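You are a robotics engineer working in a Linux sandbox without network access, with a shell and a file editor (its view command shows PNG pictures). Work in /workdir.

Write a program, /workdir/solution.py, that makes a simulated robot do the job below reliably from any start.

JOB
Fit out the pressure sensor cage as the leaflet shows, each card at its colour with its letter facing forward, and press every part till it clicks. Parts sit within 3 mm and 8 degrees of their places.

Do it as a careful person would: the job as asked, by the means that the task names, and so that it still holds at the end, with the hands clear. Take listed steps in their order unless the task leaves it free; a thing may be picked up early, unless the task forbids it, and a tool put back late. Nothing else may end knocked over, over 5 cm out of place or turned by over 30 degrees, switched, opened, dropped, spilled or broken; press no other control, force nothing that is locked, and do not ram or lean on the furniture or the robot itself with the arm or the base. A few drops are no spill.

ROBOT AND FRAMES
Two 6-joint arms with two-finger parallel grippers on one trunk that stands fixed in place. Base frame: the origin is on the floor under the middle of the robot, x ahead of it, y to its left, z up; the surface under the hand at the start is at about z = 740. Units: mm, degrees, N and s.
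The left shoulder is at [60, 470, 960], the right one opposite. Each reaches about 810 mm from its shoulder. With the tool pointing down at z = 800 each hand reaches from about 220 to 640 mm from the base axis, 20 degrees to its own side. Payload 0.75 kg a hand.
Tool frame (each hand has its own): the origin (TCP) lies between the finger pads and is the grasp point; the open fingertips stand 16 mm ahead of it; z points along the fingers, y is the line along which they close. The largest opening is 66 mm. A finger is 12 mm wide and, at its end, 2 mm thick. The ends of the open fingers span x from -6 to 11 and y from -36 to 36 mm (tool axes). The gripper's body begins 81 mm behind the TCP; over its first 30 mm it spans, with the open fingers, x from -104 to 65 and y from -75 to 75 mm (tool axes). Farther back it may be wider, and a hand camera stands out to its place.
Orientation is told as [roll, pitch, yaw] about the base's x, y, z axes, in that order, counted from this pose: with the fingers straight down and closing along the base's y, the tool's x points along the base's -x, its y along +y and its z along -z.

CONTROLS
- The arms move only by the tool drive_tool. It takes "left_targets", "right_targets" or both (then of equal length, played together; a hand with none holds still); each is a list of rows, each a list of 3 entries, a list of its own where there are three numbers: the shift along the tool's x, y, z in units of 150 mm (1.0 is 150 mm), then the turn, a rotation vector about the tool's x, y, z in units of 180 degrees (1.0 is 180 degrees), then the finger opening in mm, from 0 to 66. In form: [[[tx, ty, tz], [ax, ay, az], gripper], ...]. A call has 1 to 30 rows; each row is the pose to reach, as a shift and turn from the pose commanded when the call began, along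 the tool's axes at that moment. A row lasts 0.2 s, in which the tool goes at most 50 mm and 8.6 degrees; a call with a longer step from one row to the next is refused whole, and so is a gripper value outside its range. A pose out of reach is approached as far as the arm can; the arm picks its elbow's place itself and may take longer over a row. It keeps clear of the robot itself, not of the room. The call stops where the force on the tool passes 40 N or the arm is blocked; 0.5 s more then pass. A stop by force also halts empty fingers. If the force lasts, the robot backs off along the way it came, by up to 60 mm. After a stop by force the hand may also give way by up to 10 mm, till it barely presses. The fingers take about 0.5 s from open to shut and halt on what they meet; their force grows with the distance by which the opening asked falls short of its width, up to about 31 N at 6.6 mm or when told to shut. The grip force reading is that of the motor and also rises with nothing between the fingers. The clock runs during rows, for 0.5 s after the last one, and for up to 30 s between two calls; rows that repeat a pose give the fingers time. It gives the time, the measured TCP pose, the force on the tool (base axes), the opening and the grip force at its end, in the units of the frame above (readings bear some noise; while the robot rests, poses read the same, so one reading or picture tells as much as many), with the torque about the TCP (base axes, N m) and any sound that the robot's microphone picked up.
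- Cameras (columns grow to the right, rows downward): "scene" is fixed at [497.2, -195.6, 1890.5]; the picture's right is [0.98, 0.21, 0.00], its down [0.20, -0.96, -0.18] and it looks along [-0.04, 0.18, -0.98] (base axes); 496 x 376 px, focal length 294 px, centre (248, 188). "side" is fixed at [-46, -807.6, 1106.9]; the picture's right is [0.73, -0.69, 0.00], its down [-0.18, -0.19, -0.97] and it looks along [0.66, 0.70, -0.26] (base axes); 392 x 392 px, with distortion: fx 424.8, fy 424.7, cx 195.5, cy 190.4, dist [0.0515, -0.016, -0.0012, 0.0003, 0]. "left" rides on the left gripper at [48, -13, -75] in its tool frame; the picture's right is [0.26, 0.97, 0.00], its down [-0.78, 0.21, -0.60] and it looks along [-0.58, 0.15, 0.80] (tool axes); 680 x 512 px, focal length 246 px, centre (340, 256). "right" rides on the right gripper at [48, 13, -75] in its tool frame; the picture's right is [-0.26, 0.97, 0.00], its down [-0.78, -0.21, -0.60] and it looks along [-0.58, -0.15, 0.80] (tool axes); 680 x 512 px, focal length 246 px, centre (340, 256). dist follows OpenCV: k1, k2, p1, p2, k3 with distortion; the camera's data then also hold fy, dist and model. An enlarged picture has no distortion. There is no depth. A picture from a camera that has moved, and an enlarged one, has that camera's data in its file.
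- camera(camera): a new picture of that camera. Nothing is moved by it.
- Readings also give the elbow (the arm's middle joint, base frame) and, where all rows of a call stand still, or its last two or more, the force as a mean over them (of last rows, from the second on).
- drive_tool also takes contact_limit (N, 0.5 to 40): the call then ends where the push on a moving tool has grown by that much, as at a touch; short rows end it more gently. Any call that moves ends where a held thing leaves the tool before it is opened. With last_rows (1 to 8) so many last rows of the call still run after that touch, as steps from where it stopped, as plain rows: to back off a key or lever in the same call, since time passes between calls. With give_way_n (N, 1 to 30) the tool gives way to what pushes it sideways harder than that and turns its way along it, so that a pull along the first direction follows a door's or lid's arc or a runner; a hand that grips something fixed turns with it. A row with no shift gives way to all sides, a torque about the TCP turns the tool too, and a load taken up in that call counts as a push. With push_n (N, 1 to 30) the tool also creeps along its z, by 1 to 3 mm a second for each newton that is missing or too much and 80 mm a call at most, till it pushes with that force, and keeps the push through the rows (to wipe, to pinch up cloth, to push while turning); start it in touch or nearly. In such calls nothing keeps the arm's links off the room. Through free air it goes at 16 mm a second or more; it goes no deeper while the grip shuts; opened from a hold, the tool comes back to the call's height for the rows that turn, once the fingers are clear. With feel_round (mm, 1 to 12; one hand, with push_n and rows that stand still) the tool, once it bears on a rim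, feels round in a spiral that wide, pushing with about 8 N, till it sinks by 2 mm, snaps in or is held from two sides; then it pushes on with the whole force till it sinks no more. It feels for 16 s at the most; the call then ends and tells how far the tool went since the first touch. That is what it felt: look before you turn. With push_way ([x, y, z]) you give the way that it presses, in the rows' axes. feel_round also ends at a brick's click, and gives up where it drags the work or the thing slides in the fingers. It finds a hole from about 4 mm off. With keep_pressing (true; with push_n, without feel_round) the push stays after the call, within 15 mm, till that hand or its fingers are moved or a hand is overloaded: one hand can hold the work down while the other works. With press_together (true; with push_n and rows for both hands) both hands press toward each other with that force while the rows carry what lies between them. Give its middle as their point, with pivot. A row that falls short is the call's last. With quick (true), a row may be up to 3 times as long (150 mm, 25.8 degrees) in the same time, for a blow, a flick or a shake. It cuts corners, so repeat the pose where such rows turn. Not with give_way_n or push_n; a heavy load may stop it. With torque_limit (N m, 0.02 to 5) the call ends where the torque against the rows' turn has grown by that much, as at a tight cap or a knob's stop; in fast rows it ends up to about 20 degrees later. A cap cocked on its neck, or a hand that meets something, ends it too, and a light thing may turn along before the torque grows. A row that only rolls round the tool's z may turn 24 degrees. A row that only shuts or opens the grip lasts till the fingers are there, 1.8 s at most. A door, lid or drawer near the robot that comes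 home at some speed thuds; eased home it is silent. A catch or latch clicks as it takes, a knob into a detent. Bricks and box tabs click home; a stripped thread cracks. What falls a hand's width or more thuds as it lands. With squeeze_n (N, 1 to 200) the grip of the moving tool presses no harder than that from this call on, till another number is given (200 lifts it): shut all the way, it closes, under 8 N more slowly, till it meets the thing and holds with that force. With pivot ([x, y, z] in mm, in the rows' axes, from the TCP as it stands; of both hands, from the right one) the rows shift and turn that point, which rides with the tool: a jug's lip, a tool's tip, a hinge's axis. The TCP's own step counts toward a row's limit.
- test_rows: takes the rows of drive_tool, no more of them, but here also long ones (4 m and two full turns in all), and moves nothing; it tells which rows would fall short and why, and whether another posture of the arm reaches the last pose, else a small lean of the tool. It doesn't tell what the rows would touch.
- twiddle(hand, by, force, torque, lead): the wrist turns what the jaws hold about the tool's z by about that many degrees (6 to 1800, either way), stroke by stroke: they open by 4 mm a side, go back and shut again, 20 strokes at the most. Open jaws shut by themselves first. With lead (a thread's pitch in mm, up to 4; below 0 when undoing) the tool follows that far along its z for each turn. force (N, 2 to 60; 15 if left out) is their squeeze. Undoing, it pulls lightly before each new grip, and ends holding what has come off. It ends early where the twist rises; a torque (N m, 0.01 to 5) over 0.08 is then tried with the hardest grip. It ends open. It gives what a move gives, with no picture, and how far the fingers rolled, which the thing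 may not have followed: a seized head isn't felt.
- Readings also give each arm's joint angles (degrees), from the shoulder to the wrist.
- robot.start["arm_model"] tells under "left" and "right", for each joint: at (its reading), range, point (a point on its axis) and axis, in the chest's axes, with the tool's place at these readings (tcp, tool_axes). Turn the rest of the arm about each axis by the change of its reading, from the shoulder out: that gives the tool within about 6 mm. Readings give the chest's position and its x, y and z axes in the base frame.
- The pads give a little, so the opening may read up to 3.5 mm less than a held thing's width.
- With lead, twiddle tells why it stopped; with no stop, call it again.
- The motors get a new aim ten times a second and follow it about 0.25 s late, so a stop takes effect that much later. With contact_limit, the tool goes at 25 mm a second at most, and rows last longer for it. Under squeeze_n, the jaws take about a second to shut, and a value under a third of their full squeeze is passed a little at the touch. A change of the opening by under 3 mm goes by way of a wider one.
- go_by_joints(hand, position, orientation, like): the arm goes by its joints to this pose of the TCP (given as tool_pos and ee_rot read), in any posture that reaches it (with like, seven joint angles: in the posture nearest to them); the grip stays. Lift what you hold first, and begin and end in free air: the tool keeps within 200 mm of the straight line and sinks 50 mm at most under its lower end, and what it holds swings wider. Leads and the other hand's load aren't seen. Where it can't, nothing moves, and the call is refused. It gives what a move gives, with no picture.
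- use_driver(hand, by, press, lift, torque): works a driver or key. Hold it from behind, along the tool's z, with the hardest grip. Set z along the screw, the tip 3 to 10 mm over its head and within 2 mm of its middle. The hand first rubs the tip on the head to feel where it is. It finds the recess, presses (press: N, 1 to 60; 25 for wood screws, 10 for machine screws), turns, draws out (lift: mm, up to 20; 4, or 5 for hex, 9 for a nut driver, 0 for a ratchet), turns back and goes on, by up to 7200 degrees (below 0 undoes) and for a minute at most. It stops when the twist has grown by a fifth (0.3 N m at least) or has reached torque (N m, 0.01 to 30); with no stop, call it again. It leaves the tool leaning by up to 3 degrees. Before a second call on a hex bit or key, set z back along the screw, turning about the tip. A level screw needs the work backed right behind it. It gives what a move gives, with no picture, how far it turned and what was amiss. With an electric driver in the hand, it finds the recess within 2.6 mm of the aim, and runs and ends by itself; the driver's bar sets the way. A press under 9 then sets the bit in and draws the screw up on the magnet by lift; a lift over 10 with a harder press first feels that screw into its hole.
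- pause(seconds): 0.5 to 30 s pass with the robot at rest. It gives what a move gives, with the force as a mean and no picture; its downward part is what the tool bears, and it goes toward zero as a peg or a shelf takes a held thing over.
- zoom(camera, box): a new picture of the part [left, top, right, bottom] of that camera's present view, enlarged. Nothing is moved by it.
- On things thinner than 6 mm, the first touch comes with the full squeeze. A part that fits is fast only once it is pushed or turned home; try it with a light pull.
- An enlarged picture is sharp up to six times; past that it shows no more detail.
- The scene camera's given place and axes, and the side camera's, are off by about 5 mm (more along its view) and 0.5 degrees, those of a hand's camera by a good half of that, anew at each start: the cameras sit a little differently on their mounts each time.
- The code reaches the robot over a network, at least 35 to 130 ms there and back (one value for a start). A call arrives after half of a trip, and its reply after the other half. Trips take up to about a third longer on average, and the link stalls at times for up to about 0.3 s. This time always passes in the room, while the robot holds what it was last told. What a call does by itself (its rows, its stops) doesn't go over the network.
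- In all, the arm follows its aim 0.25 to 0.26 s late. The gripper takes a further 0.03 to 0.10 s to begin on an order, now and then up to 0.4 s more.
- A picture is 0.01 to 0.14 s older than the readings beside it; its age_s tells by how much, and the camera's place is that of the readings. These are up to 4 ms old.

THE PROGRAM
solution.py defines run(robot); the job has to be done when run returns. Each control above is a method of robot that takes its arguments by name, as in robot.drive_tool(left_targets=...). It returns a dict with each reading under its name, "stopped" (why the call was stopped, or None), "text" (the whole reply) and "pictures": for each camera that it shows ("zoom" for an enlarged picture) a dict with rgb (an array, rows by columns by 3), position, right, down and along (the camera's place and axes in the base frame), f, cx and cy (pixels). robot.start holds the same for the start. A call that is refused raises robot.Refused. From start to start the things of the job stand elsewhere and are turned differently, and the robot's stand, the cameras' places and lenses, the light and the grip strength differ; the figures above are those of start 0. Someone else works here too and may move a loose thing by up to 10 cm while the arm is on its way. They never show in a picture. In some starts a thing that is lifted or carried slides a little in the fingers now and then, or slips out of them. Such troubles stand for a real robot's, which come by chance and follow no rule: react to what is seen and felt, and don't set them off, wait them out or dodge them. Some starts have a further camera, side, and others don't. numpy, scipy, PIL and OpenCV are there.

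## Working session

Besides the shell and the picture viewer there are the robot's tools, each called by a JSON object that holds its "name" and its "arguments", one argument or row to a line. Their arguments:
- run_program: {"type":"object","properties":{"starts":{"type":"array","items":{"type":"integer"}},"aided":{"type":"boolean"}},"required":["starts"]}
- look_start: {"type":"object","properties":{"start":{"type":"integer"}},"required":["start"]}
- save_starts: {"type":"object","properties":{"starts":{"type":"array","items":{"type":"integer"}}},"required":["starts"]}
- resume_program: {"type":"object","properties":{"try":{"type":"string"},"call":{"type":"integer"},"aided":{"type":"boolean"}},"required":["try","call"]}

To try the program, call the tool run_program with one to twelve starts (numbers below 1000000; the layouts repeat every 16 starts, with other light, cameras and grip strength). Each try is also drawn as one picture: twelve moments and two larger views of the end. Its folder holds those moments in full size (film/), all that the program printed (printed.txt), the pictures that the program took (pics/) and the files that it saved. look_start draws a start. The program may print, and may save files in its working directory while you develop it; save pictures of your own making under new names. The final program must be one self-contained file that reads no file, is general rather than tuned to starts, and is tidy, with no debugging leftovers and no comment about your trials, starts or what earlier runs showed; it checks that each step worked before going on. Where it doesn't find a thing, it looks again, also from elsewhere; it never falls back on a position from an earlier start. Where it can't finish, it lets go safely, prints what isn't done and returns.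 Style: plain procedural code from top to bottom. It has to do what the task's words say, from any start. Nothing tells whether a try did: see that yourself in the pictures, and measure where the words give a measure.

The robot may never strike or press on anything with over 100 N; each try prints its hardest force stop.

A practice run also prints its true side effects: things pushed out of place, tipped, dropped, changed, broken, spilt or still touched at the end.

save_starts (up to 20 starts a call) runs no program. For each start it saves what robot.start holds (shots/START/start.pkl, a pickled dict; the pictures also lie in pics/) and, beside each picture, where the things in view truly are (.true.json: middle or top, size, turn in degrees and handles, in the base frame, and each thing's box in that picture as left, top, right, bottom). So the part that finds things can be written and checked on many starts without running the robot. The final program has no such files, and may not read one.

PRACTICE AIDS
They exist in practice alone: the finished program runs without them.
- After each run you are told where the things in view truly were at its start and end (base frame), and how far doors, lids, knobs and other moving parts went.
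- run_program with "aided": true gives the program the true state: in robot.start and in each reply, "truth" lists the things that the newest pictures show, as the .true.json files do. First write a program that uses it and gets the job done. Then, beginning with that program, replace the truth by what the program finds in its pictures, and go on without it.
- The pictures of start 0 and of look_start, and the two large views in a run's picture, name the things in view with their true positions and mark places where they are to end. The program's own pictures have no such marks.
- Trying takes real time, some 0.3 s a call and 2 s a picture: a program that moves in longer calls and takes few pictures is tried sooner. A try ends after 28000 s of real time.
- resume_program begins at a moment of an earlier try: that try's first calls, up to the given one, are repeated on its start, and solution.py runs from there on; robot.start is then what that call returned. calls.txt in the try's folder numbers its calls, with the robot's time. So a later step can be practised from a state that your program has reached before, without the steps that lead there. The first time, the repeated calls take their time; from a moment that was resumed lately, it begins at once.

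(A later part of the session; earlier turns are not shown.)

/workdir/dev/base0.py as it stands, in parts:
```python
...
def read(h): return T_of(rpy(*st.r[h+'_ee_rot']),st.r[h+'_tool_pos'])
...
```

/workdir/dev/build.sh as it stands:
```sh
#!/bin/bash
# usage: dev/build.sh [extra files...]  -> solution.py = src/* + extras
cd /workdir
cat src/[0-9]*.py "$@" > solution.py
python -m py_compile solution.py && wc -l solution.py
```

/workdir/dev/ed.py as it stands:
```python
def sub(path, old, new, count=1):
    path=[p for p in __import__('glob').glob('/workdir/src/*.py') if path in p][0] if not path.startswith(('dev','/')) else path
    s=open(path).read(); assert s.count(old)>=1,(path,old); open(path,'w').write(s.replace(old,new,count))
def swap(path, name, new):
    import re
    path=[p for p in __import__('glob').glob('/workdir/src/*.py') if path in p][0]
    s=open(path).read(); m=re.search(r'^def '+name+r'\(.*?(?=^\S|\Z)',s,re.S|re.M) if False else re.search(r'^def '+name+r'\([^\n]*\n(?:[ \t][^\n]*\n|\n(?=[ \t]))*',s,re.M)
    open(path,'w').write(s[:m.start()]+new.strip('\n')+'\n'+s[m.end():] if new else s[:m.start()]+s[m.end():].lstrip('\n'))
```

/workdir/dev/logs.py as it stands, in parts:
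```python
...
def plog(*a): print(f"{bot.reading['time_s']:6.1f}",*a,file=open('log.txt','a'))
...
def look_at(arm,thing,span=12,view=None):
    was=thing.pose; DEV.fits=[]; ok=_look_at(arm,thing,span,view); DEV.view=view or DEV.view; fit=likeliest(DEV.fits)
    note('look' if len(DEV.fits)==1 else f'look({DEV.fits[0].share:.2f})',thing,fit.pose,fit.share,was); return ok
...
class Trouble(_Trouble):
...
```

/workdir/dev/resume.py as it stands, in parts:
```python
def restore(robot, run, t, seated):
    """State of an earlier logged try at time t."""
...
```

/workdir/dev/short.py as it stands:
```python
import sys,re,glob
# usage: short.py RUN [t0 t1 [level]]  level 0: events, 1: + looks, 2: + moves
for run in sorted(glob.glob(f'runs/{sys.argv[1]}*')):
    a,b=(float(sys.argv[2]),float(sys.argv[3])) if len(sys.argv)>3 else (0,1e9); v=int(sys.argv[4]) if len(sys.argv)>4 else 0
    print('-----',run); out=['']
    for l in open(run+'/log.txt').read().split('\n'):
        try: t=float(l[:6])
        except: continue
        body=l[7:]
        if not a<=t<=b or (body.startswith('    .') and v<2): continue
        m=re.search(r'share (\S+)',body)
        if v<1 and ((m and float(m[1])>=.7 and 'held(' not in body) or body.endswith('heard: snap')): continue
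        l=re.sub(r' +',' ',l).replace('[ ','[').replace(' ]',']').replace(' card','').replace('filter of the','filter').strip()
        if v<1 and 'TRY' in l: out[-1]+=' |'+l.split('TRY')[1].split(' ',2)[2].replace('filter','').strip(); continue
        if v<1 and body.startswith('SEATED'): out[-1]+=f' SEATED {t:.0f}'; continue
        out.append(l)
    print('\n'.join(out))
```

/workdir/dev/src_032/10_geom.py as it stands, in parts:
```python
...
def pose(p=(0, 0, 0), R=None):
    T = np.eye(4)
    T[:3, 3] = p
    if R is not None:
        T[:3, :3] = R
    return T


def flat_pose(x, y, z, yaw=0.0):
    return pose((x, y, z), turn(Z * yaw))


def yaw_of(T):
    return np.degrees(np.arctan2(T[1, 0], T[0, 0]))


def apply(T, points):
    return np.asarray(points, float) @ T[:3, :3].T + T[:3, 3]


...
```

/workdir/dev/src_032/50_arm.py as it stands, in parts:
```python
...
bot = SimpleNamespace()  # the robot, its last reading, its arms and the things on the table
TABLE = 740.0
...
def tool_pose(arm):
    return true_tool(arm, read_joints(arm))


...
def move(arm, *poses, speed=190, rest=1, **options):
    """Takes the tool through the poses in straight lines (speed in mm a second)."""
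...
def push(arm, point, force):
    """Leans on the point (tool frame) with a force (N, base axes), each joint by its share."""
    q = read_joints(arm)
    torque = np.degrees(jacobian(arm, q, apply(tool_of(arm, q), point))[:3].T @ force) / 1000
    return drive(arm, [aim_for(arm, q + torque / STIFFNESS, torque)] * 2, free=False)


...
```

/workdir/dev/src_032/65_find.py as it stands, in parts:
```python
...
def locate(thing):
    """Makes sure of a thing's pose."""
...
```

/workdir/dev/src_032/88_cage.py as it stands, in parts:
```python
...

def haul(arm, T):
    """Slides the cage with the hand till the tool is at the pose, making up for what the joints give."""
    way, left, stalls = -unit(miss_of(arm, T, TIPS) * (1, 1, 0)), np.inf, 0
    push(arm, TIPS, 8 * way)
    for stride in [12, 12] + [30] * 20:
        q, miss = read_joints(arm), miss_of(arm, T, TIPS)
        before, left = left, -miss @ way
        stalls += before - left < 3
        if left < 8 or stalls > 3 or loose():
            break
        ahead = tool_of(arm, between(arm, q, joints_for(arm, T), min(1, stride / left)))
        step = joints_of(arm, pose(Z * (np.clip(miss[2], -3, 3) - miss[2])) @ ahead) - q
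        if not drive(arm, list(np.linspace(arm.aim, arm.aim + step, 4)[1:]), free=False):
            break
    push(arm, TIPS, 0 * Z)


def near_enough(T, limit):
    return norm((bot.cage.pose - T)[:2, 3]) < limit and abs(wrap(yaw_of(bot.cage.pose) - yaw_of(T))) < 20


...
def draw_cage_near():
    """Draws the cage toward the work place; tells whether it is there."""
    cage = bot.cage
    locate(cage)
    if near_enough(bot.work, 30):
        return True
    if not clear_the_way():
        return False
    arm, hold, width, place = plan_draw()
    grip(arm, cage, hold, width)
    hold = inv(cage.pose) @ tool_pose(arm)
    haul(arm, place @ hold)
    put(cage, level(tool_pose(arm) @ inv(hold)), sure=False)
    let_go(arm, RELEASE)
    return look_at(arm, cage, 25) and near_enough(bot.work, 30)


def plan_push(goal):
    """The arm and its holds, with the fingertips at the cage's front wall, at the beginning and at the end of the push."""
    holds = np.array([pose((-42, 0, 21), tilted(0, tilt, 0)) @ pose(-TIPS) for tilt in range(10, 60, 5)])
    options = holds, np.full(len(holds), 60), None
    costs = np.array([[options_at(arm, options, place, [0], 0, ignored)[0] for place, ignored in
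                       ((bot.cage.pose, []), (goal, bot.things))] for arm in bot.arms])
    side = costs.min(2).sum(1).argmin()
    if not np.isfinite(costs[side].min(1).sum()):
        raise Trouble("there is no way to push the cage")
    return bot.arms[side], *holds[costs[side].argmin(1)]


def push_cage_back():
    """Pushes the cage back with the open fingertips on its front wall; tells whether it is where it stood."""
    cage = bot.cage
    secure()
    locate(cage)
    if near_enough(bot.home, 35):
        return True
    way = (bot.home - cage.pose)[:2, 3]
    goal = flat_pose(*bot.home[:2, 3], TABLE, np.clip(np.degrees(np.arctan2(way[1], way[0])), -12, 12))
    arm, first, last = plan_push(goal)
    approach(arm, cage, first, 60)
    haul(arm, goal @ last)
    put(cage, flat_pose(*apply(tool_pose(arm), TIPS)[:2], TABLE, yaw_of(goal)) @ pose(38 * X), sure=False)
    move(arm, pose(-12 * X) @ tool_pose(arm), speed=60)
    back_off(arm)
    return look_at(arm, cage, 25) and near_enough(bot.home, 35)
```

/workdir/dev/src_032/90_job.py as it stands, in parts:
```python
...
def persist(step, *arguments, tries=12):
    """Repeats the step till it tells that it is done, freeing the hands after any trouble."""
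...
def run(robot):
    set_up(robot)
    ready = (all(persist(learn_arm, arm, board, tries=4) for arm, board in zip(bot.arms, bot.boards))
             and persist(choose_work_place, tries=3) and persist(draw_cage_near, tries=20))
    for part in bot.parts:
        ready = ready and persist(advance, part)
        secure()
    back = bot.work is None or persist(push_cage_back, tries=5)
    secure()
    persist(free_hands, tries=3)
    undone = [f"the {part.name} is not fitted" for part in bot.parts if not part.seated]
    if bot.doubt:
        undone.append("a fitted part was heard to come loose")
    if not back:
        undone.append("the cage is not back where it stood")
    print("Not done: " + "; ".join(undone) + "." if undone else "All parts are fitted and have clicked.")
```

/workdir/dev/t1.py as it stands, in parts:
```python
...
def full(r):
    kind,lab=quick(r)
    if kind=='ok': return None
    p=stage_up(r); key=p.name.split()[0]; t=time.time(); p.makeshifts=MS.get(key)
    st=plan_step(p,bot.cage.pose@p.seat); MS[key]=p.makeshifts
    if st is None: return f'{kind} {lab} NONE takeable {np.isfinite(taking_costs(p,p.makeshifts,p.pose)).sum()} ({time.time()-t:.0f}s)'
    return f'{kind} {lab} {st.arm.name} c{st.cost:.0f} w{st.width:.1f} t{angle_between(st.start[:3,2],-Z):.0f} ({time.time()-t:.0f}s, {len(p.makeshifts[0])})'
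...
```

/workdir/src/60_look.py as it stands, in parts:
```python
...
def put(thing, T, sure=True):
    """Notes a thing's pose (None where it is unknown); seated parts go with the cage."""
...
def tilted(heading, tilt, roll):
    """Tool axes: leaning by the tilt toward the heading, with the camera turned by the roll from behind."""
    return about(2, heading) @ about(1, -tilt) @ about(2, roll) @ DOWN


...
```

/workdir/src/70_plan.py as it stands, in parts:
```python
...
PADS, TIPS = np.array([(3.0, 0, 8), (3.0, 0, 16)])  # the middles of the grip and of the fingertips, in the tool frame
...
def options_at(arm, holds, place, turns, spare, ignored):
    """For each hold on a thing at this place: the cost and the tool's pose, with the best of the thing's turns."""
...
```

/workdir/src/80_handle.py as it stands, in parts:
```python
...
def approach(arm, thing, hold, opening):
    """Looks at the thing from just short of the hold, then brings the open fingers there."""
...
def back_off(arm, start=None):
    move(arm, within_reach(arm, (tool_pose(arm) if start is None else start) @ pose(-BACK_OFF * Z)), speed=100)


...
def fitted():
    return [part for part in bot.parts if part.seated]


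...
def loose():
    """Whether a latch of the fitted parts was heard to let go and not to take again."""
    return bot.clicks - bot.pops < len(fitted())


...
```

```bash
cd /workdir && for s in 105 114 106; do echo == $s; t=$(grep SEATED runs/034_start$s/log.txt | tail -1 | cut -c1-6); python dev/short.py 034_start$s $t 9999 2 | grep -v RESYNC | sed -E 's/ sag.*//; s/ w [0-9.]+ *$//' | cut -c1-130 | head -60; done
```

```text
== 105
----- runs/034_start105

849.0 . r move/back_off 4 [396.7 -97.7 833.1] F [-0.4 0.4 -2.1]
849.0 SEATED fuse carrier
854.9 . r move/travel 13 [217.6 -517. 980.4] F [0.1 0.7 -0.4]
859.4 . l move/travel 19 [296.7 -2.9 813.8] F [-0.3 3.3 0.7]
859.4 #117 look cage share 0.88 moved [1.2 -1.7 0.6 -0.3 1. -0.2] at [359.2 13.9 740.4] up 1.0
861.1 . l move/approach 3 [309.2 -2.6 802.1] F [-1.6 3.9 0.7]
862.1 . l move/approach 2 [311.1 -3.9 793.3] F [0.1 0.3 1.1]
862.9 . l nudge/settle 1 [312.3 -0.6 792.4] F [-0.2 -0.7 1.2]
864.1 . l move/approach 3 [315.3 2.5 775.4] F [-2.3 2.6 0.9]
864.8 . l nudge/settle 1 [317.2 -0.2 776.5] F [1.5 -2.7 -2.]
865.6 . l nudge/settle 1 [315.6 2.6 776.5] F [0.9 -1.6 -2.3]
866.4 . l nudge/settle 1 [317.1 1. 776.9] F [-0.1 -1.4 0.2]
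867.4 . l push/haul 2 [320.2 0.1 777.3] F [-8.1 -4.3 -0.7]
868.5 . l haul/push_cage_back 3 [321.7 -4.4 778.4] F [-11.8 -5. -1.5]
869.7 . l haul/push_cage_back 3 [326.9 -9.6 782.9] F [-13.3 -3. 1.6]
870.9 . l haul/push_cage_back 3 [368.5 -1.1 786.9] F [-13.2 1.3 -0.4]
872.1 . l haul/push_cage_back 3 [379.9 -9.3 776.] F [-16.1 0.3 1.1]
873.4 . l haul/push_cage_back 3 [405.8 -9.1 775.6] F [-16.1 -2.5 1.9]
874.5 . l haul/push_cage_back 3 [440.6 1.5 775.9] F [-17. -0.2 1.1]
875.7 . l haul/push_cage_back 3 [459.8 -4.8 777.2] F [-17.9 -2.5 1.3]
875.7 ! drive_tool stopped in row 3 (left hand): the arm was blocked (hand on something outside); the commanded pose is now the m
877.0 . l haul/push_cage_back 3 [475.3 -4.9 773.6] F [3.6 -2.6 0.9]
878.0 . l push/haul 2 [475.1 -4.9 773.6] F [3.3 -4.9 -0.5]
879.0 . l move/push_cage_back 2 [461.7 -3.6 773.6] F [3.2 -4.3 -1.6]
880.3 . l move/back_off 4 [432.3 -3.9 807.4] F [2.5 -4.6 -1.5]
880.3 #118 look(0.24) cage share 0.28 moved [22.1 3. 1.6 0.6 1.3 9.2] at [542.1 -3.4 741.6] up 1.0
884.7 . l move/travel 16 [216.6 516. 979.7] F [-0.5 0.7 -1.3]
888.3 . r move/travel 15 [465.8 -68.6 956.9] F [-3.6 -3.1 -1.7]
888.3 #119 inspect cage share 0.42 moved [10.3 32.2 1.3 0.1 0.1 25.9] at [530.3 25.8 741.3] up 1.0
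894.4 . r move/travel 21 [459.2 -19.2 967.2] F [-4.2 -4.9 -0.8]
894.4 #120 inspect cage share 0.24 moved [23.6 -3.7 -1.5 -0.1 0.1 14.5] at [543.6 -10.1 738.5] up 1.0
894.4 INSPECTED cage None
901.0 . r move/travel 22 [220.6 -515.7 982.2] F [2. 0.6 0.8]
901.0 . find cage 0.71 [513. 54. 728.] 1.0
901.0 #121 FIND scene cage:[513 54 766] red ca:[491 121 791] yellow:[504 91 791] green :[518 61 791] blue c:[531 31 791] black :[5
906.3 . l move/travel 14 [461.8 102.7 966.6] F [-3.6 3.1 -0.9]
906.3 #122 inspect cage share 0.88 moved [1.2 -0.1 -0.3 -0. -0.2 -0.1] at [513.7 54. 739.7] up 1.0
906.3 INSPECTED cage (array([514., 54., 765.]), array([0., -0., 1.]))
911.0 . l move/travel 15 [454.8 25.8 815.] F [-2.2 4.7 0.4]
911.0 #123 look cage share 0.80 moved [-0.4 -0.2 0.7 0. 0.5 -0.1] at [513.3 53.8 740.4] up 1.0
912.8 . l move/approach 3 [461.4 29.7 801.4] F [-1.8 2.5 1.]
913.8 . l move/approach 2 [465.9 32.1 791.1] F [-1.7 2.9 0.1]
914.9 . l move/approach 3 [471.9 33.6 778.3] F [0.9 -1.4 0.3]
915.7 . l nudge/settle 1 [470. 37.1 776.2] F [-1.1 0.3 0.7]
916.6 . l nudge/settle 1 [472.7 33.6 780.6] F [-0.8 2.3 0.4]
917.3 . l nudge/settle 1 [470.6 36.2 774.8] F [-1.7 2.6 1.1]
918.1 . l nudge/settle 1 [471.1 35.6 773.9] F [-0.7 0.9 -0.8]
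919.1 . l push/haul 2 [475.5 32.8 775.6] F [-5.6 -3.2 -2.3]
920.4 . l haul/push_cage_back 3 [477.6 18.4 779.2] F [-6.6 -8.6 -1.4]
921.5 . l haul/push_cage_back 3 [478. 7.8 778.1] F [-9.1 -9.1 -1.6]
922.7 . l haul/push_cage_back 3 [500.4 2.9 777.9] F [-4.6 -12. -4.5]
923.9 . l haul/push_cage_back 3 [529.2 17.9 780.6] F [-7.8 -10.5 -4.4]
925.1 . l push/haul 2 [530. 19.5 781.] F [0.9 -1.3 0.]
926.0 . l move/push_cage_back 2 [517. 20.6 778.9] F [3.5 -4.3 -2.]
927.4 . l move/back_off 4 [495.5 26.7 818.3] F [3.5 -2.8 -0.8]
927.4 #124 look(0.31) cage share 0.31 moved [52.1 14.6 -0.2 1.4 1.3 10.5] at [624.7 24.9 739.8] up 1.0
930.5 . l move/travel 10 [502.4 88. 957.4] F [0.3 -1.1 -2.]
930.5 #125 inspect cage share 0.27 moved [27.3 4.9 -2.3 -0. 0. 49.6] at [599.9 15.3 737.7] up 1.0
== 114
----- runs/034_start114

852.0 . r move/back_off 4 [367. -175.1 812.6] F [-0.7 -0.7 -1.6]
852.0 SEATED fuse carrier
853.3 . r move/travel 3 [365.5 -176.2 887.8] F [0.2 -0.3 -1.2]
857.7 . r move/travel 13 [294.2 -21.3 822.7] F [0.9 0. 1.5]
857.7 #110 look cage share 0.84 moved [0.1 0.4 -0.9 -0.5 1.7 0.2] at [351.2 -35.2 740.6] up 1.0
859.6 . r move/approach 3 [297.9 -25.4 802.1] F [-1.3 -4.4 0.9]
860.4 . r nudge/settle 1 [298.4 -24.2 802.6] F [-1.8 -2.4 -0.2]
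861.4 . r move/approach 2 [302.9 -24.2 791.6] F [-1.6 -2.7 0.6]
862.6 . r move/approach 3 [307.8 -25.1 778.2] F [-0.6 -3.1 0.5]
863.6 . r push/haul 2 [311.5 -24.4 780.8] F [-10. 0.7 -1.]
864.9 . r haul/push_cage_back 3 [312.8 -18.7 783.1] F [-12.8 0.1 -0.2]
866.1 . r haul/push_cage_back 3 [320.1 -15.3 784.6] F [-15.1 0. 1.1]
867.3 . r haul/push_cage_back 3 [363.8 -26.5 779.] F [-8.9 -0.4 1.7]
868.5 . r haul/push_cage_back 3 [376.1 -21.2 776.5] F [-17.1 0. 1.9]
869.9 . r haul/push_cage_back 3 [402.8 -22.1 776.] F [-16.7 -0.5 2.]
871.3 . r haul/push_cage_back 3 [431. -28.5 775.] F [-17.3 -0.2 1.5]
872.5 . r haul/push_cage_back 3 [460.3 -32.3 774.4] F [-16.4 -0.9 0.8]
874.0 . r haul/push_cage_back 3 [502.2 -44.7 776.3] F [-13.2 -0.2 0.3]
875.2 . r haul/push_cage_back 3 [518.7 -29.4 774.6] F [-17.4 -2.1 0.8]
876.4 . r haul/push_cage_back 3 [537. -37.8 777.] F [-18.7 -1.5 1.1]
877.6 . r push/haul 2 [538.4 -38.6 777.4] F [-0.7 -1.6 0.8]
878.9 . r move/push_cage_back 3 [525.8 -38.1 771.7] F [3.6 4.7 -1.6]
880.4 . r move/back_off 4 [504.1 -36.6 809.6] F [3.4 4. -0.7]
880.4 #111 look(0.34) cage share 0.35 moved [11.6 -5.5 -0. -0.3 0.7 -6.8] at [593.4 -45.4 740.] up 1.0
884.2 . r move/travel 12 [517.4 -108.6 965.6] F [-0.3 0.3 -0.8]
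884.2 #112 inspect cage share 0.38 moved [9.5 -8.6 0.8 -0.1 -0. -10.4] at [591.4 -48.4 740.8] up 1.0
890.3 . r move/travel 21 [506.5 -53.1 976.5] F [-3.9 -4.1 -1.9]
890.3 #113 inspect cage share 0.49 moved [8.4 -9.2 0.1 -0.3 -0.2 -11.3] at [590.2 -49. 740.1] up 1.0
890.3 INSPECTED cage None
897.1 . r move/travel 22 [219.9 -514.8 981.9] F [1.3 -0.7 0.9]
897.1 . find cage 0.72 [583. -81. 743.] 1.0
897.1 #114 FIND scene cage:[583 -81 766] red ca:[606 -14 791] yellow:[598 -46 791] green :[591 -79 791] blue c:[584 -111 791] blac
903.5 . r move/travel 16 [530.3 -133.2 963.7] F [-4.9 -3.2 -0.6]
903.5 #115 inspect cage share 0.83 moved [-0.3 -0.1 -0.5 0. -0.1 -0.] at [582.7 -80.9 739.5] up 1.0
903.5 INSPECTED cage (array([583., -81., 765.]), array([0., 0., 1.]))
908.0 . r move/travel 13 [522.3 -67.5 815.2] F [1.2 0.6 1.3]
908.0 #116 look cage share 0.85 moved [-0.8 0.5 0.8 -0.1 0.5 -0.1] at [581.9 -80.4 740.3] up 1.0
909.8 . r move/approach 3 [523.7 -68.4 801.] F [-4.8 -4.1 1.4]
910.6 . r nudge/settle 1 [526.5 -66.1 803.1] F [-3.5 -2.4 0.6]
911.8 . r move/approach 3 [531.3 -69. 789.7] F [-3.7 -3.4 0.]
913.1 . r move/approach 3 [536.6 -68.7 777.2] F [-3.1 -3.4 0.8]
914.0 . r nudge/settle 1 [537.1 -69.6 774.1] F [3.9 5.3 -1.7]
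914.8 . r nudge/settle 1 [536.4 -70.9 774.8] F [2.7 2.7 -1.]
915.6 . r nudge/settle 1 [536.7 -70.9 775.1] F [0.5 -0.1 -1.5]
916.4 . r nudge/settle 1 [538. -70.2 778.7] F [0.4 0.7 -0.4]
917.6 . r push/haul 2 [517.9 -35.5 787.5] F [2.3 1.4 -1.8]
918.6 . r push/haul 2 [516.7 -36.3 785.7] F [-0.5 -0.4 -1.4]
919.8 . r move/push_cage_back 3 [506.5 -37.2 787.8] F [4. 4.9 -0.9]
921.2 . r move/back_off 4 [487.5 -36.1 830.9] F [3.9 3.5 -2.2]
921.2 #117 look(0.38) cage share 0.41 moved [59. 12.2 -1.9 -1.1 -0.1 -9.1] at [616.9 -16.3 738.1] up 1.0
925.1 . r move/travel 13 [497.4 -99.6 965.3] F [0.6 0.6 -1.1]
925.1 #118 inspect cage share 0.29 moved [26.5 -3.6 -2.8 0. 0. -5.1] at [584.3 -32.1 737.2] up 1.0
931.2 . r move/travel 21 [484. -44.5 974.9] F [-0.9 -0.6 0.3]
931.2 #119 inspect cage share 0.28 moved [22.4 -21.8 0.3 0. 0.1 -11.5] at [580.2 -50.2 740.3] up 1.0
931.2 INSPECTED cage None
938.0 . r move/travel 22 [219.8 -513.6 982.6] F [2.4 1.1 0.3]
938.0 . find cage 0.72 [583. -81. 743.] 1.0
938.0 #120 FIND scene cage:[583 -81 766] red ca:[606 -14 791] yellow:[598 -46 791] green :[591 -79 791] blue c:[584 -111 791] blac
== 106
----- runs/034_start106

733.9 . r move/back_off 4 [383.7 -102.4 834.9] F [0. 0.2 -1.6]
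733.9 SEATED fuse carrier
739.7 . r move/travel 13 [216.5 -514.9 982.6] F [0.6 0. -1.8]
744.0 . l move/travel 18 [296.5 3.2 809.6] F [-1.3 3.2 0.8]
744.0 #104 look cage share 0.83 moved [-0.8 -2.4 -0.1 -0.5 0.9 -0.3] at [354.1 11.7 740.1] up 1.0
745.6 . l move/approach 2 [304.2 -1.5 802.3] F [-0.1 1.5 1.2]
746.4 . l nudge/settle 1 [303. -0.7 801.9] F [0.6 -4. -0.7]
747.4 . l move/approach 2 [306. -0.4 793.9] F [-1.1 -0.3 0.9]
748.6 . l move/approach 3 [309.9 2.7 776.6] F [-0.6 2.5 0.2]
749.4 . l nudge/settle 1 [312. 2.6 776.6] F [-0.4 0.2 -1.3]
750.2 . l nudge/settle 1 [311.5 1.5 776.9] F [1. -2.7 -1.5]
751.2 . l push/haul 2 [314.8 1.5 777.1] F [-9.5 -2.3 -0.7]
752.6 . l haul/push_cage_back 3 [316.2 -2.3 778.5] F [-12.5 -1.8 0.3]
753.8 . l haul/push_cage_back 3 [320.4 -6.6 780.6] F [-13. -2.2 -0.2]
755.0 . l haul/push_cage_back 3 [360.8 0.7 787.] F [-11.7 1.4 0.6]
756.2 . l haul/push_cage_back 3 [382.9 -1.7 775.9] F [-11.8 1.4 0.2]
757.6 . l haul/push_cage_back 3 [408.3 -1.4 775.] F [-14.4 2.5 1.1]
759.0 . l haul/push_cage_back 3 [443. 5.9 775.4] F [-14.6 1.4 1.4]
760.2 . l haul/push_cage_back 3 [458.6 -4.6 773.5] F [-16.8 1.2 0.3]
761.4 . l haul/push_cage_back 3 [493. 7.1 775.6] F [-18.5 0.1 1.3]
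762.6 . l haul/push_cage_back 3 [512.5 0.2 774.] F [-18.4 0.1 2.2]
763.8 . l haul/push_cage_back 3 [529.1 8.4 775.] F [-16.6 0. 0.2]
765.0 . l push/haul 2 [533.7 8.2 776.2] F [-3.5 4. 1.4]
766.0 . l move/push_cage_back 2 [526.9 8.9 772.1] F [3.5 -4.4 -1.5]
767.4 . l move/back_off 4 [493.2 8.6 803.4] F [3.6 -4.5 -1.5]
767.4 #105 look(0.48) cage share 0.59 moved [5.4 2. 1.4 -2. 0. 9.4] at [585.1 9.1 741.4] up 1.0
771.8 . l move/travel 16 [218.1 517.7 984.8] F [0.3 -0.5 0.]
```

```bash
cd /workdir && cp -r src dev/src_034 && cat dev/ed.py && python - <<'E'
exec(open('dev/ed.py').read())
swap('85_','secure','''def press_again(part):
    """Presses a fitted part while a latch is loose; where it clicks only to let go again, tries other forces."""
    for share in (1, 0.4, 0.7, 1.2, 0.4, 0.7):
        clicks = bot.clicks
        if loose():
            persist(thumb, part, share * part.force, tries=2)
        if bot.clicks == clicks:
            break


def secure():
    """Mends a latch that has let go: presses the lock bar, the weakest, and the newest part; then fits the bar anew."""
    bar = bot.bar
    for anew in (False, True, True):
        if anew and bar.seated and loose():
            bar.seated, bar.sure = False, bar.pose is not None
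            persist(advance, bar)
        for part in sorted(fitted()[::-1], key=lambda part: part is not bar)[:None if anew else 2]:
            press_again(part)
    bot.doubt, bot.pops = bot.doubt or loose(), bot.clicks - len(fitted())
''')
sub('88_','''def haul(arm, T):
    """Slides the cage with the hand till the tool is at the pose, making up for what the joints give."""''','''def haul(arm, T, force):
    """Slides the cage, which takes about this force, till the tool is at the pose, making up for what the joints give."""''')
sub('88_','push(arm, TIPS, 8 * way)','push(arm, TIPS, force * way)')
sub('88_','haul(arm, place @ hold)','haul(arm, place @ hold, 8)')
swap('88_','plan_push','''def plan_push(goal, offset):
    """The arm and its holds, with the fingertips at the cage's front wall, at the beginning and at the end of the push."""
    holds = np.array([pose((-42, offset, 21), tilted(0, tilt, 0)) @ pose(-TIPS) for tilt in range(10, 60, 5)])
    options = holds, np.full(len(holds), 60), None
    costs = np.array([[options_at(arm, options, place, [0], 0, ignored)[0] for place, ignored in
                       ((bot.cage.pose, []), (goal, bot.things))] for arm in bot.arms])
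    side = costs.min(2).sum(1).argmin()
    if not np.isfinite(costs[side].min(1).sum()):
        raise Trouble("there is no way to push the cage")
    return bot.arms[side], *holds[costs[side].argmin(1)]
''')
swap('88_','push_cage_back','''def push_cage_back():
    """Pushes the cage a stretch of its way back, off its middle to steer it; tells whether it has come far enough."""
    cage = bot.cage
    secure()
    locate(cage)
    ahead, aside = (bot.home - cage.pose)[:2, 3]
    if ahead < 20:
        return True
    bend = np.clip(np.clip(np.degrees(aside / 120), -12, 12) - yaw_of(cage.pose), -10, 10)
    goal = cage.pose @ flat_pose(0, 0, 0, bend / 2) @ flat_pose(min(ahead + 5, 75), 0, 0, bend / 2)
    arm, first, last = plan_push(goal, -6 * bend)
    approach(arm, cage, first, 60)
    haul(arm, goal @ last, 12)
    put(cage, flat_pose(*apply(tool_pose(arm), TIPS)[:2], TABLE, yaw_of(goal)) @ pose((38, 6 * bend, 0)), sure=False)
    move(arm, pose(-12 * X) @ tool_pose(arm), speed=60)
    back_off(arm)
    look_at(arm, cage, 25)
    return False
''')
sub('90_','back = bot.work is None or persist(push_cage_back, tries=5)','back = bot.work is None or (persist(push_cage_back) and near_enough(bot.home, 45))')
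E
cat src/65_find.py; for s in 105 114 106; do t=$(grep SEATED runs/034_start$s/log.txt | tail -1 | cut -c1-6 | tr -d ' '); grep " $t s" runs/034_start$s/calls.txt; done
```

```text
def sub(path, old, new, count=1):
    path=[p for p in __import__('glob').glob('/workdir/src/*.py') if path in p][0] if not path.startswith(('dev','/')) else path
    s=open(path).read(); assert s.count(old)>=1,(path,old); open(path,'w').write(s.replace(old,new,count))
def swap(path, name, new):
    import re
    path=[p for p in __import__('glob').glob('/workdir/src/*.py') if path in p][0]
    s=open(path).read(); m=re.search(r'^def '+name+r'\(.*?(?=^\S|\Z)',s,re.S|re.M) if False else re.search(r'^def '+name+r'\([^\n]*\n(?:[ \t][^\n]*\n|\n(?=[ \t]))*',s,re.M)
    open(path,'w').write(s[:m.start()]+new.strip('\n')+'\n'+s[m.end():] if new else s[:m.start()]+s[m.end():].lstrip('\n'))


# ---------------------------------------------------------------- finding things on the table

CELL = 2.0
PLAN = np.dstack([*np.mgrid[190:880:CELL, -660:660:CELL], np.full((345, 660), TABLE + 15)])  # a grid over the table


def scene_view():
    """The scene camera's picture at four times its size, sharp where it shows the table."""
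    picture = ask("camera", camera="scene")["pictures"]["scene"]
    axes = Rotation.from_matrix(np.transpose([picture[key] for key in ("right", "down", "along")])).as_matrix()
    camera, (height, width) = pose(picture["position"], axes), picture["rgb"].shape[:2]
    rgb = cv2.resize(picture["rgb"], None, fx=4, fy=4, interpolation=cv2.INTER_CUBIC)
    tiles = project(make_view(picture), apply(inv(camera), PLAN[15:-25, 30:-30])) * 4 // (width, height)
    for i, j in np.unique(np.clip(tiles, 0, 3).reshape(-1, 2), axis=0).astype(int).tolist():
        box = [i * width // 4, j * height // 4, (i + 1) * width // 4, (j + 1) * height // 4]
        tile = ask("zoom", camera="scene", box=box)["pictures"]["zoom"]["rgb"]
        rgb[j * height:(j + 1) * height, i * width:(i + 1) * width] = cv2.resize(tile, (width, height))
    return {**make_view({"rgb": rgb, **{key: 4 * picture[key] for key in ("f", "cx", "cy")}}), "pose": camera, "covers": []}


def cropped(view, point, radius):
    """The piece of the view within so many mm of the point."""
    seen = apply(inv(view["pose"]), point)
    half = radius * view["f"] / max(seen[2], 30)
    size = view["rgb"].shape[1::-1]
    low = np.clip(project(view, seen) - half, 0, np.subtract(size, 16)).astype(int)
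    high = np.clip(project(view, seen) + half, low + 16, size).astype(int)
    return {**view, "rgb": view["rgb"][low[1]:high[1], low[0]:high[0]], "c": view["c"] - low}


def seen_from_above(view):
    """The logarithms of the view's colours on the table's grid, with the table (and what isn't shown) at grey 140."""
    pixels = project(view, apply(inv(view["pose"]), PLAN)).astype(np.float32)
    plan = cv2.remap(view["rgb"], pixels, None, cv2.INTER_LINEAR, borderMode=cv2.BORDER_REPLICATE)
    shown = np.all((pixels > 0) & (pixels < view["rgb"].shape[1::-1]), axis=2)
    bare = shown.copy()
    for thing in [bot.cage] + bot.boards:
        if thing.pose is not None:
            bare &= ~shadow_of(view, corners_of(thing))
    table = np.median(plan[bare], axis=0) if bare.sum() > 100 else 140
    return np.log(25 + np.where(shown[..., None], plan * 140 / table, 140)).astype(np.float32)


def shadow_of(view, points):
    """The cells of the grid that a body with these corners covers in the view."""
    eye = view["pose"][:3, 3]
    cells = (eye + (points - eye) * (PLAN[0, 0, 2] - eye[2]) / np.minimum(points[:, 2:] - eye[2], -20) - PLAN[0, 0]) / CELL
    mask = np.zeros(PLAN.shape[:2], np.uint8)
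    return cv2.fillConvexPoly(mask, cv2.convexHull(cells[:, 1::-1].round().astype(np.int32)), 1) > 0


def busyness(plan):
    """Near 1 where the plan has edges."""
    return np.minimum(cv2.morphologyEx(plan.mean(2), cv2.MORPH_GRADIENT, np.ones((3, 3))) / 0.3, 1)


def leaflet_cells(plan):
    """The leaflet is the busiest stretch of its width at the back of the table."""
    x, y = PLAN[..., 0], PLAN[..., 1]
    middle = y[0, np.convolve(busyness(plan)[x[:, 0] > 790].mean(0), np.ones(int(450 / CELL)), "same").argmax()]
    return (x > 735) & (np.abs(y - middle) < 215 + 0.2 * (x - 735))


def unexplained(view, thing):
    """For each cell of the grid: 0 where it shows what could be taken for the thing, little where that is likely."""
    free = 1.0 - bot.leaflet

    def dim(T, xs, ys, zs, left):
        free[shadow_of(view, apply(T, list(product(xs, ys, zs))))] *= left

    for other in [bot.cage] + bot.parts:
        if other.pose is not None:
            landing = (other is bot.cage or other.seated) and other.colour != thing.colour and not thing.big
            free[shadow_of(view, corners_of(other))] *= 0.7 * landing
    patches = [(colour, -44, y) for colour, y in SLOT_Y.items()] + [("orange", SLOT_X, SOCKET_Y), ("black", SLOT_X, -SOCKET_Y)]
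    for colour, x, y in patches if bot.cage.pose is not None else ():
        dim(bot.cage.pose, (x - 16, x + 16), (y - 16, y + 16), (PLATE_TOP, SOCKET_TOP), 0.2 if colour == thing.colour else 1)
    for board in (b for b in bot.boards if b.pose is not None):
        dim(board.pose, (-118, -103), (-57, 57), [BOARD_TOP], 0.3)
        dim(board.pose, (-78, -52), (-68, -42), (BOARD_TOP, 26), 0.3 if board.side < 0 else 1)
    for arm in bot.arms if not view["covers"] else ():
        free[shadow_of(view, apply(tool_pose(arm), np.vstack([hand_points(66), hand_points(66) - 120 * Z])))] = 0
    for point, colour in bot.vain_looks:
        dim(pose(point), (-16, 16), (-16, 16), [0], 0.3 if colour == thing.colour else 1)
    return free


def likely_spots(plan, free, thing):
    """Where the plan has patches of the thing's colour: (likeness, point) pairs, the best first."""
    wanted = np.log(np.add(SHADE[thing.colour], 25))
    lighter = plan.mean(2) - wanted.mean()
    tint, wanted = plan - plan.mean(2, keepdims=True), wanted - wanted.mean()
    if norm(wanted) > 0.2:
        paler = np.log(norm(tint, axis=2) / norm(wanted) + 0.01)
        like = np.exp(-(angle_between(tint, wanted) / 20) ** 2 - (paler / 0.75) ** 2 - (lighter / 0.7) ** 2)
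    else:
        like = np.exp(-(norm(tint - wanted, axis=2) / 0.22) ** 2 - (lighter / 0.5) ** 2)
    if thing is bot.cage:
        like *= 2 * busyness(plan)
    elif thing.colour == "white":
        narrow, wide = (cv2.morphologyEx(lighter.astype(np.float32), cv2.MORPH_OPEN, np.ones((k, k))) for k in (3, 15))
        like *= np.clip((narrow - wide - 0.03) / 0.15, 0, 1)
    sides = np.sort(np.ptp(thing.model["bounds"], axis=0)) / CELL
    size = 1.3 * sides[1] if thing.big else sides[:2].mean()
    like = cv2.GaussianBlur(like * free, (0, 0), 0.3 * size)
    peaks = np.argwhere((like == cv2.dilate(like, np.ones((int(1.3 * size),) * 2))) & (like > 0.1))
    spots = [(like[i, j], PLAN[i, j]) for i, j in peaks if PLAN[i, j, 1] * thing.side >= 0]
    return sorted(spots, key=lambda pair: -pair[0])[:10]


def floor_at(point):
    """The height of the table or the board at the point."""
    boards = [board for board in bot.boards if board.pose is not None]
    return TABLE + BOARD_TOP * any(np.all(np.abs(apply(inv(b.pose), point)[:2]) < (121, 131)) for b in boards)


def yaw_step(thing):
    return np.clip(400 / thing.model["radius"], 3, 15)


def recognise(view, thing, spot, span):
    """Fits the thing near the spot in each way that it can rest; gives the likeliest fit."""
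    big, eye = thing.big, view["pose"][:3, 3]
    view = cropped(view, spot, span + 1.3 * thing.model["radius"] + 10)
    fits = []
    for rest in thing.rests:
        middle, upright = middle_of(thing, rest), rest[2, 2] > 0.9
        height = (TABLE if big else floor_at(spot)) + middle[2]
        T = pose(eye + (spot - eye) * (height - eye[2]) / (spot[2] - eye[2]) - middle) @ rest
        sweep = 90 if big else 360 / len(thing.turns) if abs(rest[2, 2]) > 0.9 else 360
        for yaws in np.array_split(np.arange(-sweep / 2, sweep / 2, yaw_step(thing)), 1 + (sweep > 180)):
            fit = fit_resting(view, thing, turned(thing, T, yaws), span, 3, 0.4 if big else 2)
            fit.evidence -= 0 if upright else 0.1 * abs(fit.evidence)
            fits.append(fit)
    if thing.pose is not None:
        fits.append(fit_resting(view, thing, [thing.pose], span, 3, 0.4 if big else 2))
        fits[-1].evidence += 4
    return likeliest(fits)


def ground_behind(view, spot, thing):
    """The point that the view shows at the spot if the thing is left out: on the table or on another thing."""
    eye = view["pose"][:3, 3]
    ray = [spot + (eye - spot) * (z - spot[2]) / (eye[2] - spot[2]) for z in TABLE + np.arange(120, -1, -4)]
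    return next(point for point in ray if room_for(point[None], [thing]) < 4)


def recognise_fallen(view, thing, spot, span):
    """Fits the thing near the spot in any attitude, as it may lean on other things; gives the likeliest fit."""
    eye, ground, model = view["pose"][:3, 3], ground_behind(view, spot, thing), thing.model
    if len(thing.turns) > 2:
        leans, step = [turn(angle * Y) for angle in range(0, 181, 15)], 15
    else:
        leans = [turn(Y * np.degrees(np.arccos(1 - (k + 0.5) / 45))) @ turn(Z * 137.5 * k) for k in range(90)]
        step = max(1.5 * yaw_step(thing), 8)
    guesses = []
    for R in leans:
        T = pose(R=R) @ pose(-model["bounds"].mean(0))
        height = min(-apply(T, model["corners"])[:, 2].min() - 4, 40)
        guesses += turned(thing, pose(ground + (eye - ground) * height / (eye - ground)[2]) @ T, np.arange(0, 360, step))
    view, grain = cropped(view, ground, span + 1.3 * model["radius"] + 10), np.clip(model["radius"] / 25, 1.2, 3)
    fits = [refine(view, thing, T, 3.5 * grain, 15, 12) for T in search_pose(view, model, guesses, span, (), grain)[:60]]
    fits = sorted(fits, key=lambda fit: -fit.evidence)[:8]
    return likeliest(refine(view, thing, fit.pose, reach, 10, 8) for fit in fits for reach in (2 * grain, 4 * grain))


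def find_things(view):
    """Gives a pose to each missing thing that the view shows well enough, and hints for where to look closer."""
    plan = seen_from_above(view)
    if bot.leaflet is None:
        bot.leaflet = leaflet_cells(plan)
    missing = [t for t in bot.things if t.pose is None and not t.seated and not any(t is arm.held for arm in bot.arms)]
    missing.sort(key=lambda thing: thing.colour == "white")
    for _, group in groupby(missing, key=lambda thing: id(thing.model)):
        group, found = list(group), []
        thing = group[0]
        span = 70 if thing.big else 0.3 * min(thing.model["radius"], 70) + 4
        spots = likely_spots(plan, unexplained(view, thing), thing)
        grounds = [ground_behind(view, spot, thing) for _, spot in spots]
        for (like, spot), ground in zip(spots, grounds):
            on_cage = bot.cage.pose is not None and distances(bot.cage.model, apply(inv(bot.cage.pose), [spot]))[0] < 3
            if not on_cage and (len(found) < len(group) or like ** 0.3 > found[len(group) - 1][0]):
                fit = recognise(view, thing, spot, span)
                if fit.share * like ** 0.3 > 0.45:
                    found = sorted(found + [(fit.share * like ** 0.3, fit.pose)], key=lambda pair: -pair[0])
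                    found = [a for k, a in enumerate(found)
                             if all(norm(middle_of(thing, a[1]) - middle_of(thing, b[1])) > 17 for b in found[:k])]
        for thing in group:
            ranks = [like / (1 + norm(spot - thing.last) / 250) for like, spot in spots]
            thing.hints = [grounds[k] + 10 * Z for k in np.argsort(ranks)[::-1][:2]]
        for thing, (_, T) in zip(group, found):
            put(thing, level(T) if thing.big else T, sure=False)
            if thing.big:
                new_stay(thing, 25 if view["covers"] else 3)


def survey():
    """Brings all poses up to date from the scene camera."""
    make_way_for(None)
    view = scene_view()
    for thing in bot.things:
        if thing.pose is not None and not thing.seated:
            piece = cropped(view, middle_of(thing), thing.model["radius"] + 25)
            if fit_resting(piece, thing, [thing.pose], 12).share < 0.5:
                put(thing, None)
    find_things(view)


def go_and_view(point, distance, roll):
    """Takes the nearer empty hand to where it sees the point, and gives that arm."""
    arm = min(bot.arms, key=lambda arm: (arm.held is not None, norm(point - arm.shoulder)))
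    make_way_for(arm)
    travel(arm, viewpoint(arm, point, distance, 5, roll), 66)
    return arm


def inspect(thing, spot):
    """Sees from close by exactly where and how the thing lies; where one look leaves doubt, two have to agree."""
    views, fits = [], []
    for roll in (0, 120):
        arm = go_and_view(spot, 300 if thing.big else 230, roll)
        views.append(hand_view(arm, [spot], norm(np.ptp(thing.model["bounds"], axis=0)) / 2 + 30))
        fits.append(recognise(views[-1], thing, spot, 25))
        if fits[-1].share > (0.65 if thing.big else 0.82):
            return put(thing, fits[-1].pose)
    fits += [] if thing.big else [recognise_fallen(view, thing, spot, 35) for view in views]
    pairs = [[refine(view, thing, fit.pose, 4, 3, 2) for view in views] for fit in fits]
    one, other = max(pairs, key=lambda pair: pair[0].evidence + pair[1].evidence)
    apart = norm(middle_of(thing, one.pose) - middle_of(thing, other.pose))
    if min(one.share, other.share) > 0.5 and one.share + other.share > 1.25 and apart < 6:
        return put(thing, likeliest([one, other]).pose)
    bot.vain_looks += [] if thing.big else [(spot, thing.colour)]
    put(thing, None)


def search(thing):
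    """Looks for a missing thing with the scene camera, then with the hands, outward from where it last was."""
    spots = [np.array([x, y, TABLE]) for x in (290, 470, 650) for y in (-480, -250, 0, 250, 480)]
    spots = sorted(spots, key=lambda spot: norm(spot - thing.last))
    for spot, roll in [(None, 0), (thing.last, 0), (thing.last, 120)] + [(spot, 0) for spot in spots]:
        if spot is None:
            survey()
        else:
            find_things(hand_view(go_and_view(spot, 330, roll), [spot], 400 if thing.big else 140))
        for hint in () if thing.big else thing.hints:
            if thing.pose is None:
                inspect(thing, hint)
        if thing.pose is not None:
            return


def locate(thing):
    """Makes sure of a thing's pose."""
    for _ in range(4):
        if thing.pose is None:
            search(thing)
        if thing.pose is None:
            break
        if not thing.sure:
            inspect(thing, thing.last)
        if thing.sure:
            return
    raise Trouble(f"the {thing.name} is not to be found")
557 849.0 s drive_tool
566 852.0 s drive_tool
504 733.9 s drive_tool
```

```bash
cd /workdir && python - <<'E'
exec(open('dev/ed.py').read())
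sub('88_','''    if ahead < 20:
        return True''','''    if ahead < 20:
        return near_enough(bot.home, 45)''')
sub('90_','back = bot.work is None or (persist(push_cage_back) and near_enough(bot.home, 45))','back = bot.work is None or persist(push_cage_back)')
E
cat > dev/exp13.py <<'E'

_pcb=push_cage_back
def push_cage_back():
    r=_pcb(); c=bot.cage.pose
    plog('CAGE',r,bot.cage.sure,None if c is None else ((c-bot.home)[:2,3].round(),round(yaw_of(c)))); return r
def run(robot):
    t=robot.start['time_s']
    name={849:'105',852:'114',734:'106'}[round(t)]
    restore(robot,'034_start'+name,t,12)
    plog('CAGE0',(bot.cage.pose-bot.home)[:2,3].round(),round(yaw_of(bot.cage.pose)))
    print(persist(push_cage_back)); persist(free_hands,tries=3)
E
dev/build.sh dev/logs.py dev/resume.py dev/exp13.py
```

```text
2217 solution.py
```

{"name": "resume_program", "arguments": {
  "try": "034_start105",
  "call": 557
}}

```text
start 105: the program ran to its end; ended at 972 s after 112 calls; force stops 1, the hardest at 40 N; side effects: none; picture: runs/036_start105/film.png
truly, at the start (base frame, mm): sensor cage middle [578.0, 10.0, 766.0], turned -90.0 degrees; red sensor card middle [575.0, 373.0, 785.0], turned -92.0 degrees; yellow sensor card middle [572.0, 273.0, 785.0], turned -92.0 degrees; green sensor card middle [576.0, 423.0, 785.0], turned -92.0 degrees; blue sensor card middle [574.0, 323.0, 785.0], turned -92.0 degrees; black controller card middle [628.0, 206.0, 781.0], turned 152.0 degrees; lock bar middle [412.0, -435.0, 757.0], turned -18.0 degrees; line filter middle [516.0, -185.0, 765.0], turned 50.0 degrees; line filter middle [397.0, -196.0, 757.0], turned -122.0 degrees; line filter middle [541.0, -295.0, 765.0],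 turned 173.0 degrees; line filter middle [690.0, -292.0, 765.0], turned -177.0 degrees; terminal block middle [726.0, -398.0, 756.0], turned -109.0 degrees; fuse carrier middle [489.0, -141.0, 757.0], turned 20.0 degrees; parts board middle [578.0, -300.0, 753.0], turned -90.0 degrees; parts board middle [564.0, 323.0, 750.0], turned -92.0 degrees
truly, at the end (base frame, mm): sensor cage middle [561.0, 18.0, 766.0], turned -96.0 degrees; red sensor card middle [574.0, 87.0, 791.0], turned -96.0 degrees; yellow sensor card middle [571.0, 54.0, 791.0], turned -97.0 degrees; green sensor card middle [567.0, 22.0, 791.0], turned -96.0 degrees; blue sensor card middle [563.0, -11.0, 791.0], turned -96.0 degrees; black controller card middle [559.0, -48.0, 787.0], turned -96.0 degrees; lock bar middle [542.0, 20.0, 798.0], turned 84.0 degrees; line filter middle [586.0, 85.0, 837.0], turned 161.0 degrees; line filter middle [575.0, -13.0, 837.0], turned -96.0 degrees; line filter middle [583.0, 53.0, 837.0], turned -155.0 degrees; line filter middle [579.0, 20.0, 837.0], turned -130.0 degrees; terminal block middle [580.0, 137.0, 772.0], turned -96.0 degrees; fuse carrier middle [553.0, -102.0, 773.0], turned 112.0 degrees
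True
```

```bash
cd /workdir && python dev/short.py 036_start105 0 9999 2 | grep -v RESYNC | sed -E 's/ sag.*//; s/ w [0-9.]+ *$//' | grep -v -E "approach|settle|back_off|move/" | cut -c1-150
```

```text
----- runs/036_start105

849.0 . find parts board 0.97 [562. 322. 730.] 1.0
849.0 . find parts board 0.88 [575. -299. 730.] 1.0
849.0 #0 FIND scene parts :[562 322 750] parts :[575 -299 753]
849.0 CAGE0 [-218. 6.] 17
861.3 #1 look cage share 0.89 moved [0.8 -2. 1.3 -0.4 0.9 -0.3] at [358.8 13.6 741.1] up 1.0
867.0 . l push/haul 2 [305.1 60.4 777.2] F [-12.2 -5.7 -1.6]
868.2 . l haul/push_cage_back 3 [317.1 67.7 777.6] F [-16.2 -0.8 2.8]
869.6 . l haul/push_cage_back 3 [333.3 73.9 780.4] F [-17.3 1.3 5.1]
870.8 . l haul/push_cage_back 3 [367.2 84.3 782.1] F [-13.6 1.4 1.6]
872.0 . l haul/push_cage_back 3 [373. 83.1 782.1] F [-22.3 9.4 13.6]
872.0 ! drive_tool stopped in row 3 (left hand): the force on the tool passed its limit at 40 N (the readings are from after the
873.5 . l haul/push_cage_back 3 [376.5 82. 781.8] F [-2.8 2.4 2.8]
874.5 . l push/haul 2 [376.5 82. 781.8] F [-1.3 2.4 0.7]
876.9 #2 look cage share 0.85 moved [-0.8 -1.8 0.2 -0. 0.6 -4.1] at [420.8 25.5 740.2] up 1.0
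876.9 CAGE False True (array([-155., 16.]), 3)
878.4 #3 look cage share 0.88 moved [-0.3 -0.1 0.2 0.2 0.2 0.1] at [420.5 25.4 740.4] up 1.0
883.5 . l push/haul 2 [379.5 83.4 779.9] F [-11.3 -1.3 -2.6]
884.7 . l haul/push_cage_back 3 [390.8 79.8 789.] F [-16.3 2.5 0.5]
885.9 . l haul/push_cage_back 3 [402.5 78.4 780.1] F [-20.8 4.4 8.9]
887.0 . l haul/push_cage_back 3 [433.3 79.1 781.1] F [-10.4 -3.4 -0.2]
888.2 . l haul/push_cage_back 3 [449.5 80. 781.2] F [-25.5 6.6 17.]
888.2 ! drive_tool stopped in row 3 (left hand): the arm was blocked (hand on something outside); the commanded pose is now the m
889.6 . l haul/push_cage_back 3 [455.3 80.5 781.8] F [-3.1 2.4 -0.8]
890.6 . l push/haul 2 [455.2 80.5 781.9] F [-2.1 1.8 0.2]
893.0 #4 look cage share 0.80 moved [2.4 11.6 0.1 0.2 0.7 -1.5] at [487.5 27.9 740.1] up 1.0
893.0 CAGE False True (array([-89., 18.]), -9)
894.5 #5 look cage share 0.88 moved [-0.1 -0.3 0.1 0. -0.2 -0.] at [487.4 27.6 740.2] up 1.0
900.6 . l push/haul 2 [450.9 37. 780.9] F [-13.6 1.4 -1.1]
900.6 ! drive_tool heard: pop
901.8 . l haul/push_cage_back 3 [474.1 37.8 794.2] F [-12.2 4.4 0.5]
902.8 . l push/haul 2 [473.5 38.2 794.4] F [-1.4 1.6 -0.4]
905.2 #6 look cage share 0.81 moved [-8.1 -5.4 -0. 0.3 1.1 -0.9] at [506.2 25.7 740.] up 1.0
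905.2 CAGE False True (array([-70., 16.]), -10)
908.8 #7 look lock bar share 0.90 moved [0.3 0.6 1.5 -0.1 -1.4 0.2] at [490.6 28.9 781.6] up 1.0
914.0 ! drive_tool heard: snap
915.2 . l push/thumb 2 [487.3 32.5 832.8] F [4.1 -3.2 26.]
916.4 . l push/thumb 2 [487.3 32. 832.9] F [-1.5 1.4 0.3]
917.8 THUMB lock bar 22 1
921.1 #8 look cage share 0.85 moved [0.3 0. 0.4 -0. -0.6 -0.] at [506.5 25.7 740.4] up 1.0
926.9 . l push/haul 2 [467.1 22.1 778.5] F [-8.7 -3. -1.3]
928.0 . l haul/push_cage_back 3 [479.4 19.7 788.7] F [-16.4 4.1 -0.5]
928.0 ! drive_tool heard: pop
929.2 . l haul/push_cage_back 3 [493.8 11.6 794.8] F [-20.7 5.4 11.3]
930.4 . l push/haul 2 [492.7 9.8 795.2] F [2. -2.1 2.2]
932.8 #9 look cage share 0.82 moved [-8.6 6.3 0.4 0.2 0.7 0.2] at [528.2 21.6 740.4] up 1.0
932.8 CAGE False True (array([-48., 12.]), -7)
935.4 #10 look lock bar share 0.91 moved [0.5 0.7 1.2 -0.3 -1.5 -0.] at [512.5 24.3 781.6] up 1.0
939.9 ! drive_tool heard: snap
941.1 . l push/thumb 2 [509.4 26.5 832.8] F [2.9 -2.9 22.4]
942.2 . l push/thumb 2 [508.9 26.5 832.9] F [-0.7 1.2 0.9]
943.6 THUMB lock bar 22 1
945.6 #11 look cage share 0.86 moved [0. -0.1 -0.2 0. -0.2 -0.] at [528.3 21.5 740.2] up 1.0
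951.4 . l push/haul 2 [488.3 19.1 778.2] F [-13.6 1.4 -2.6]
952.7 . l haul/push_cage_back 3 [501.6 17.7 785.5] F [-15. 3.5 -0.3]
952.7 ! drive_tool heard: pop
953.9 . l haul/push_cage_back 3 [521.9 14.9 793.6] F [-14.7 4. 5.9]
954.8 . l push/haul 2 [521.5 15.2 793.7] F [2.6 -2.9 2.]
957.2 #12 look cage share 0.79 moved [-9.4 -3.4 0.1 0.3 1.2 -1.1] at [557.6 17.8 740.1] up 1.0
957.2 CAGE False True (array([-18., 8.]), -7)
960.0 #13 look lock bar share 0.91 moved [0.5 1.5 1. -0.5 -2. -0.1] at [542.1 21. 781.2] up 1.0
964.4 ! drive_tool heard: snap
965.6 . l push/thumb 2 [534.7 24.7 832.9] F [5.3 -4.9 24.3]
966.7 . l push/thumb 2 [534.4 24.3 833.] F [2.2 -2.6 0.7]
968.1 THUMB lock bar 22 1
968.1 CAGE True True (array([-18., 8.]), -7)
```

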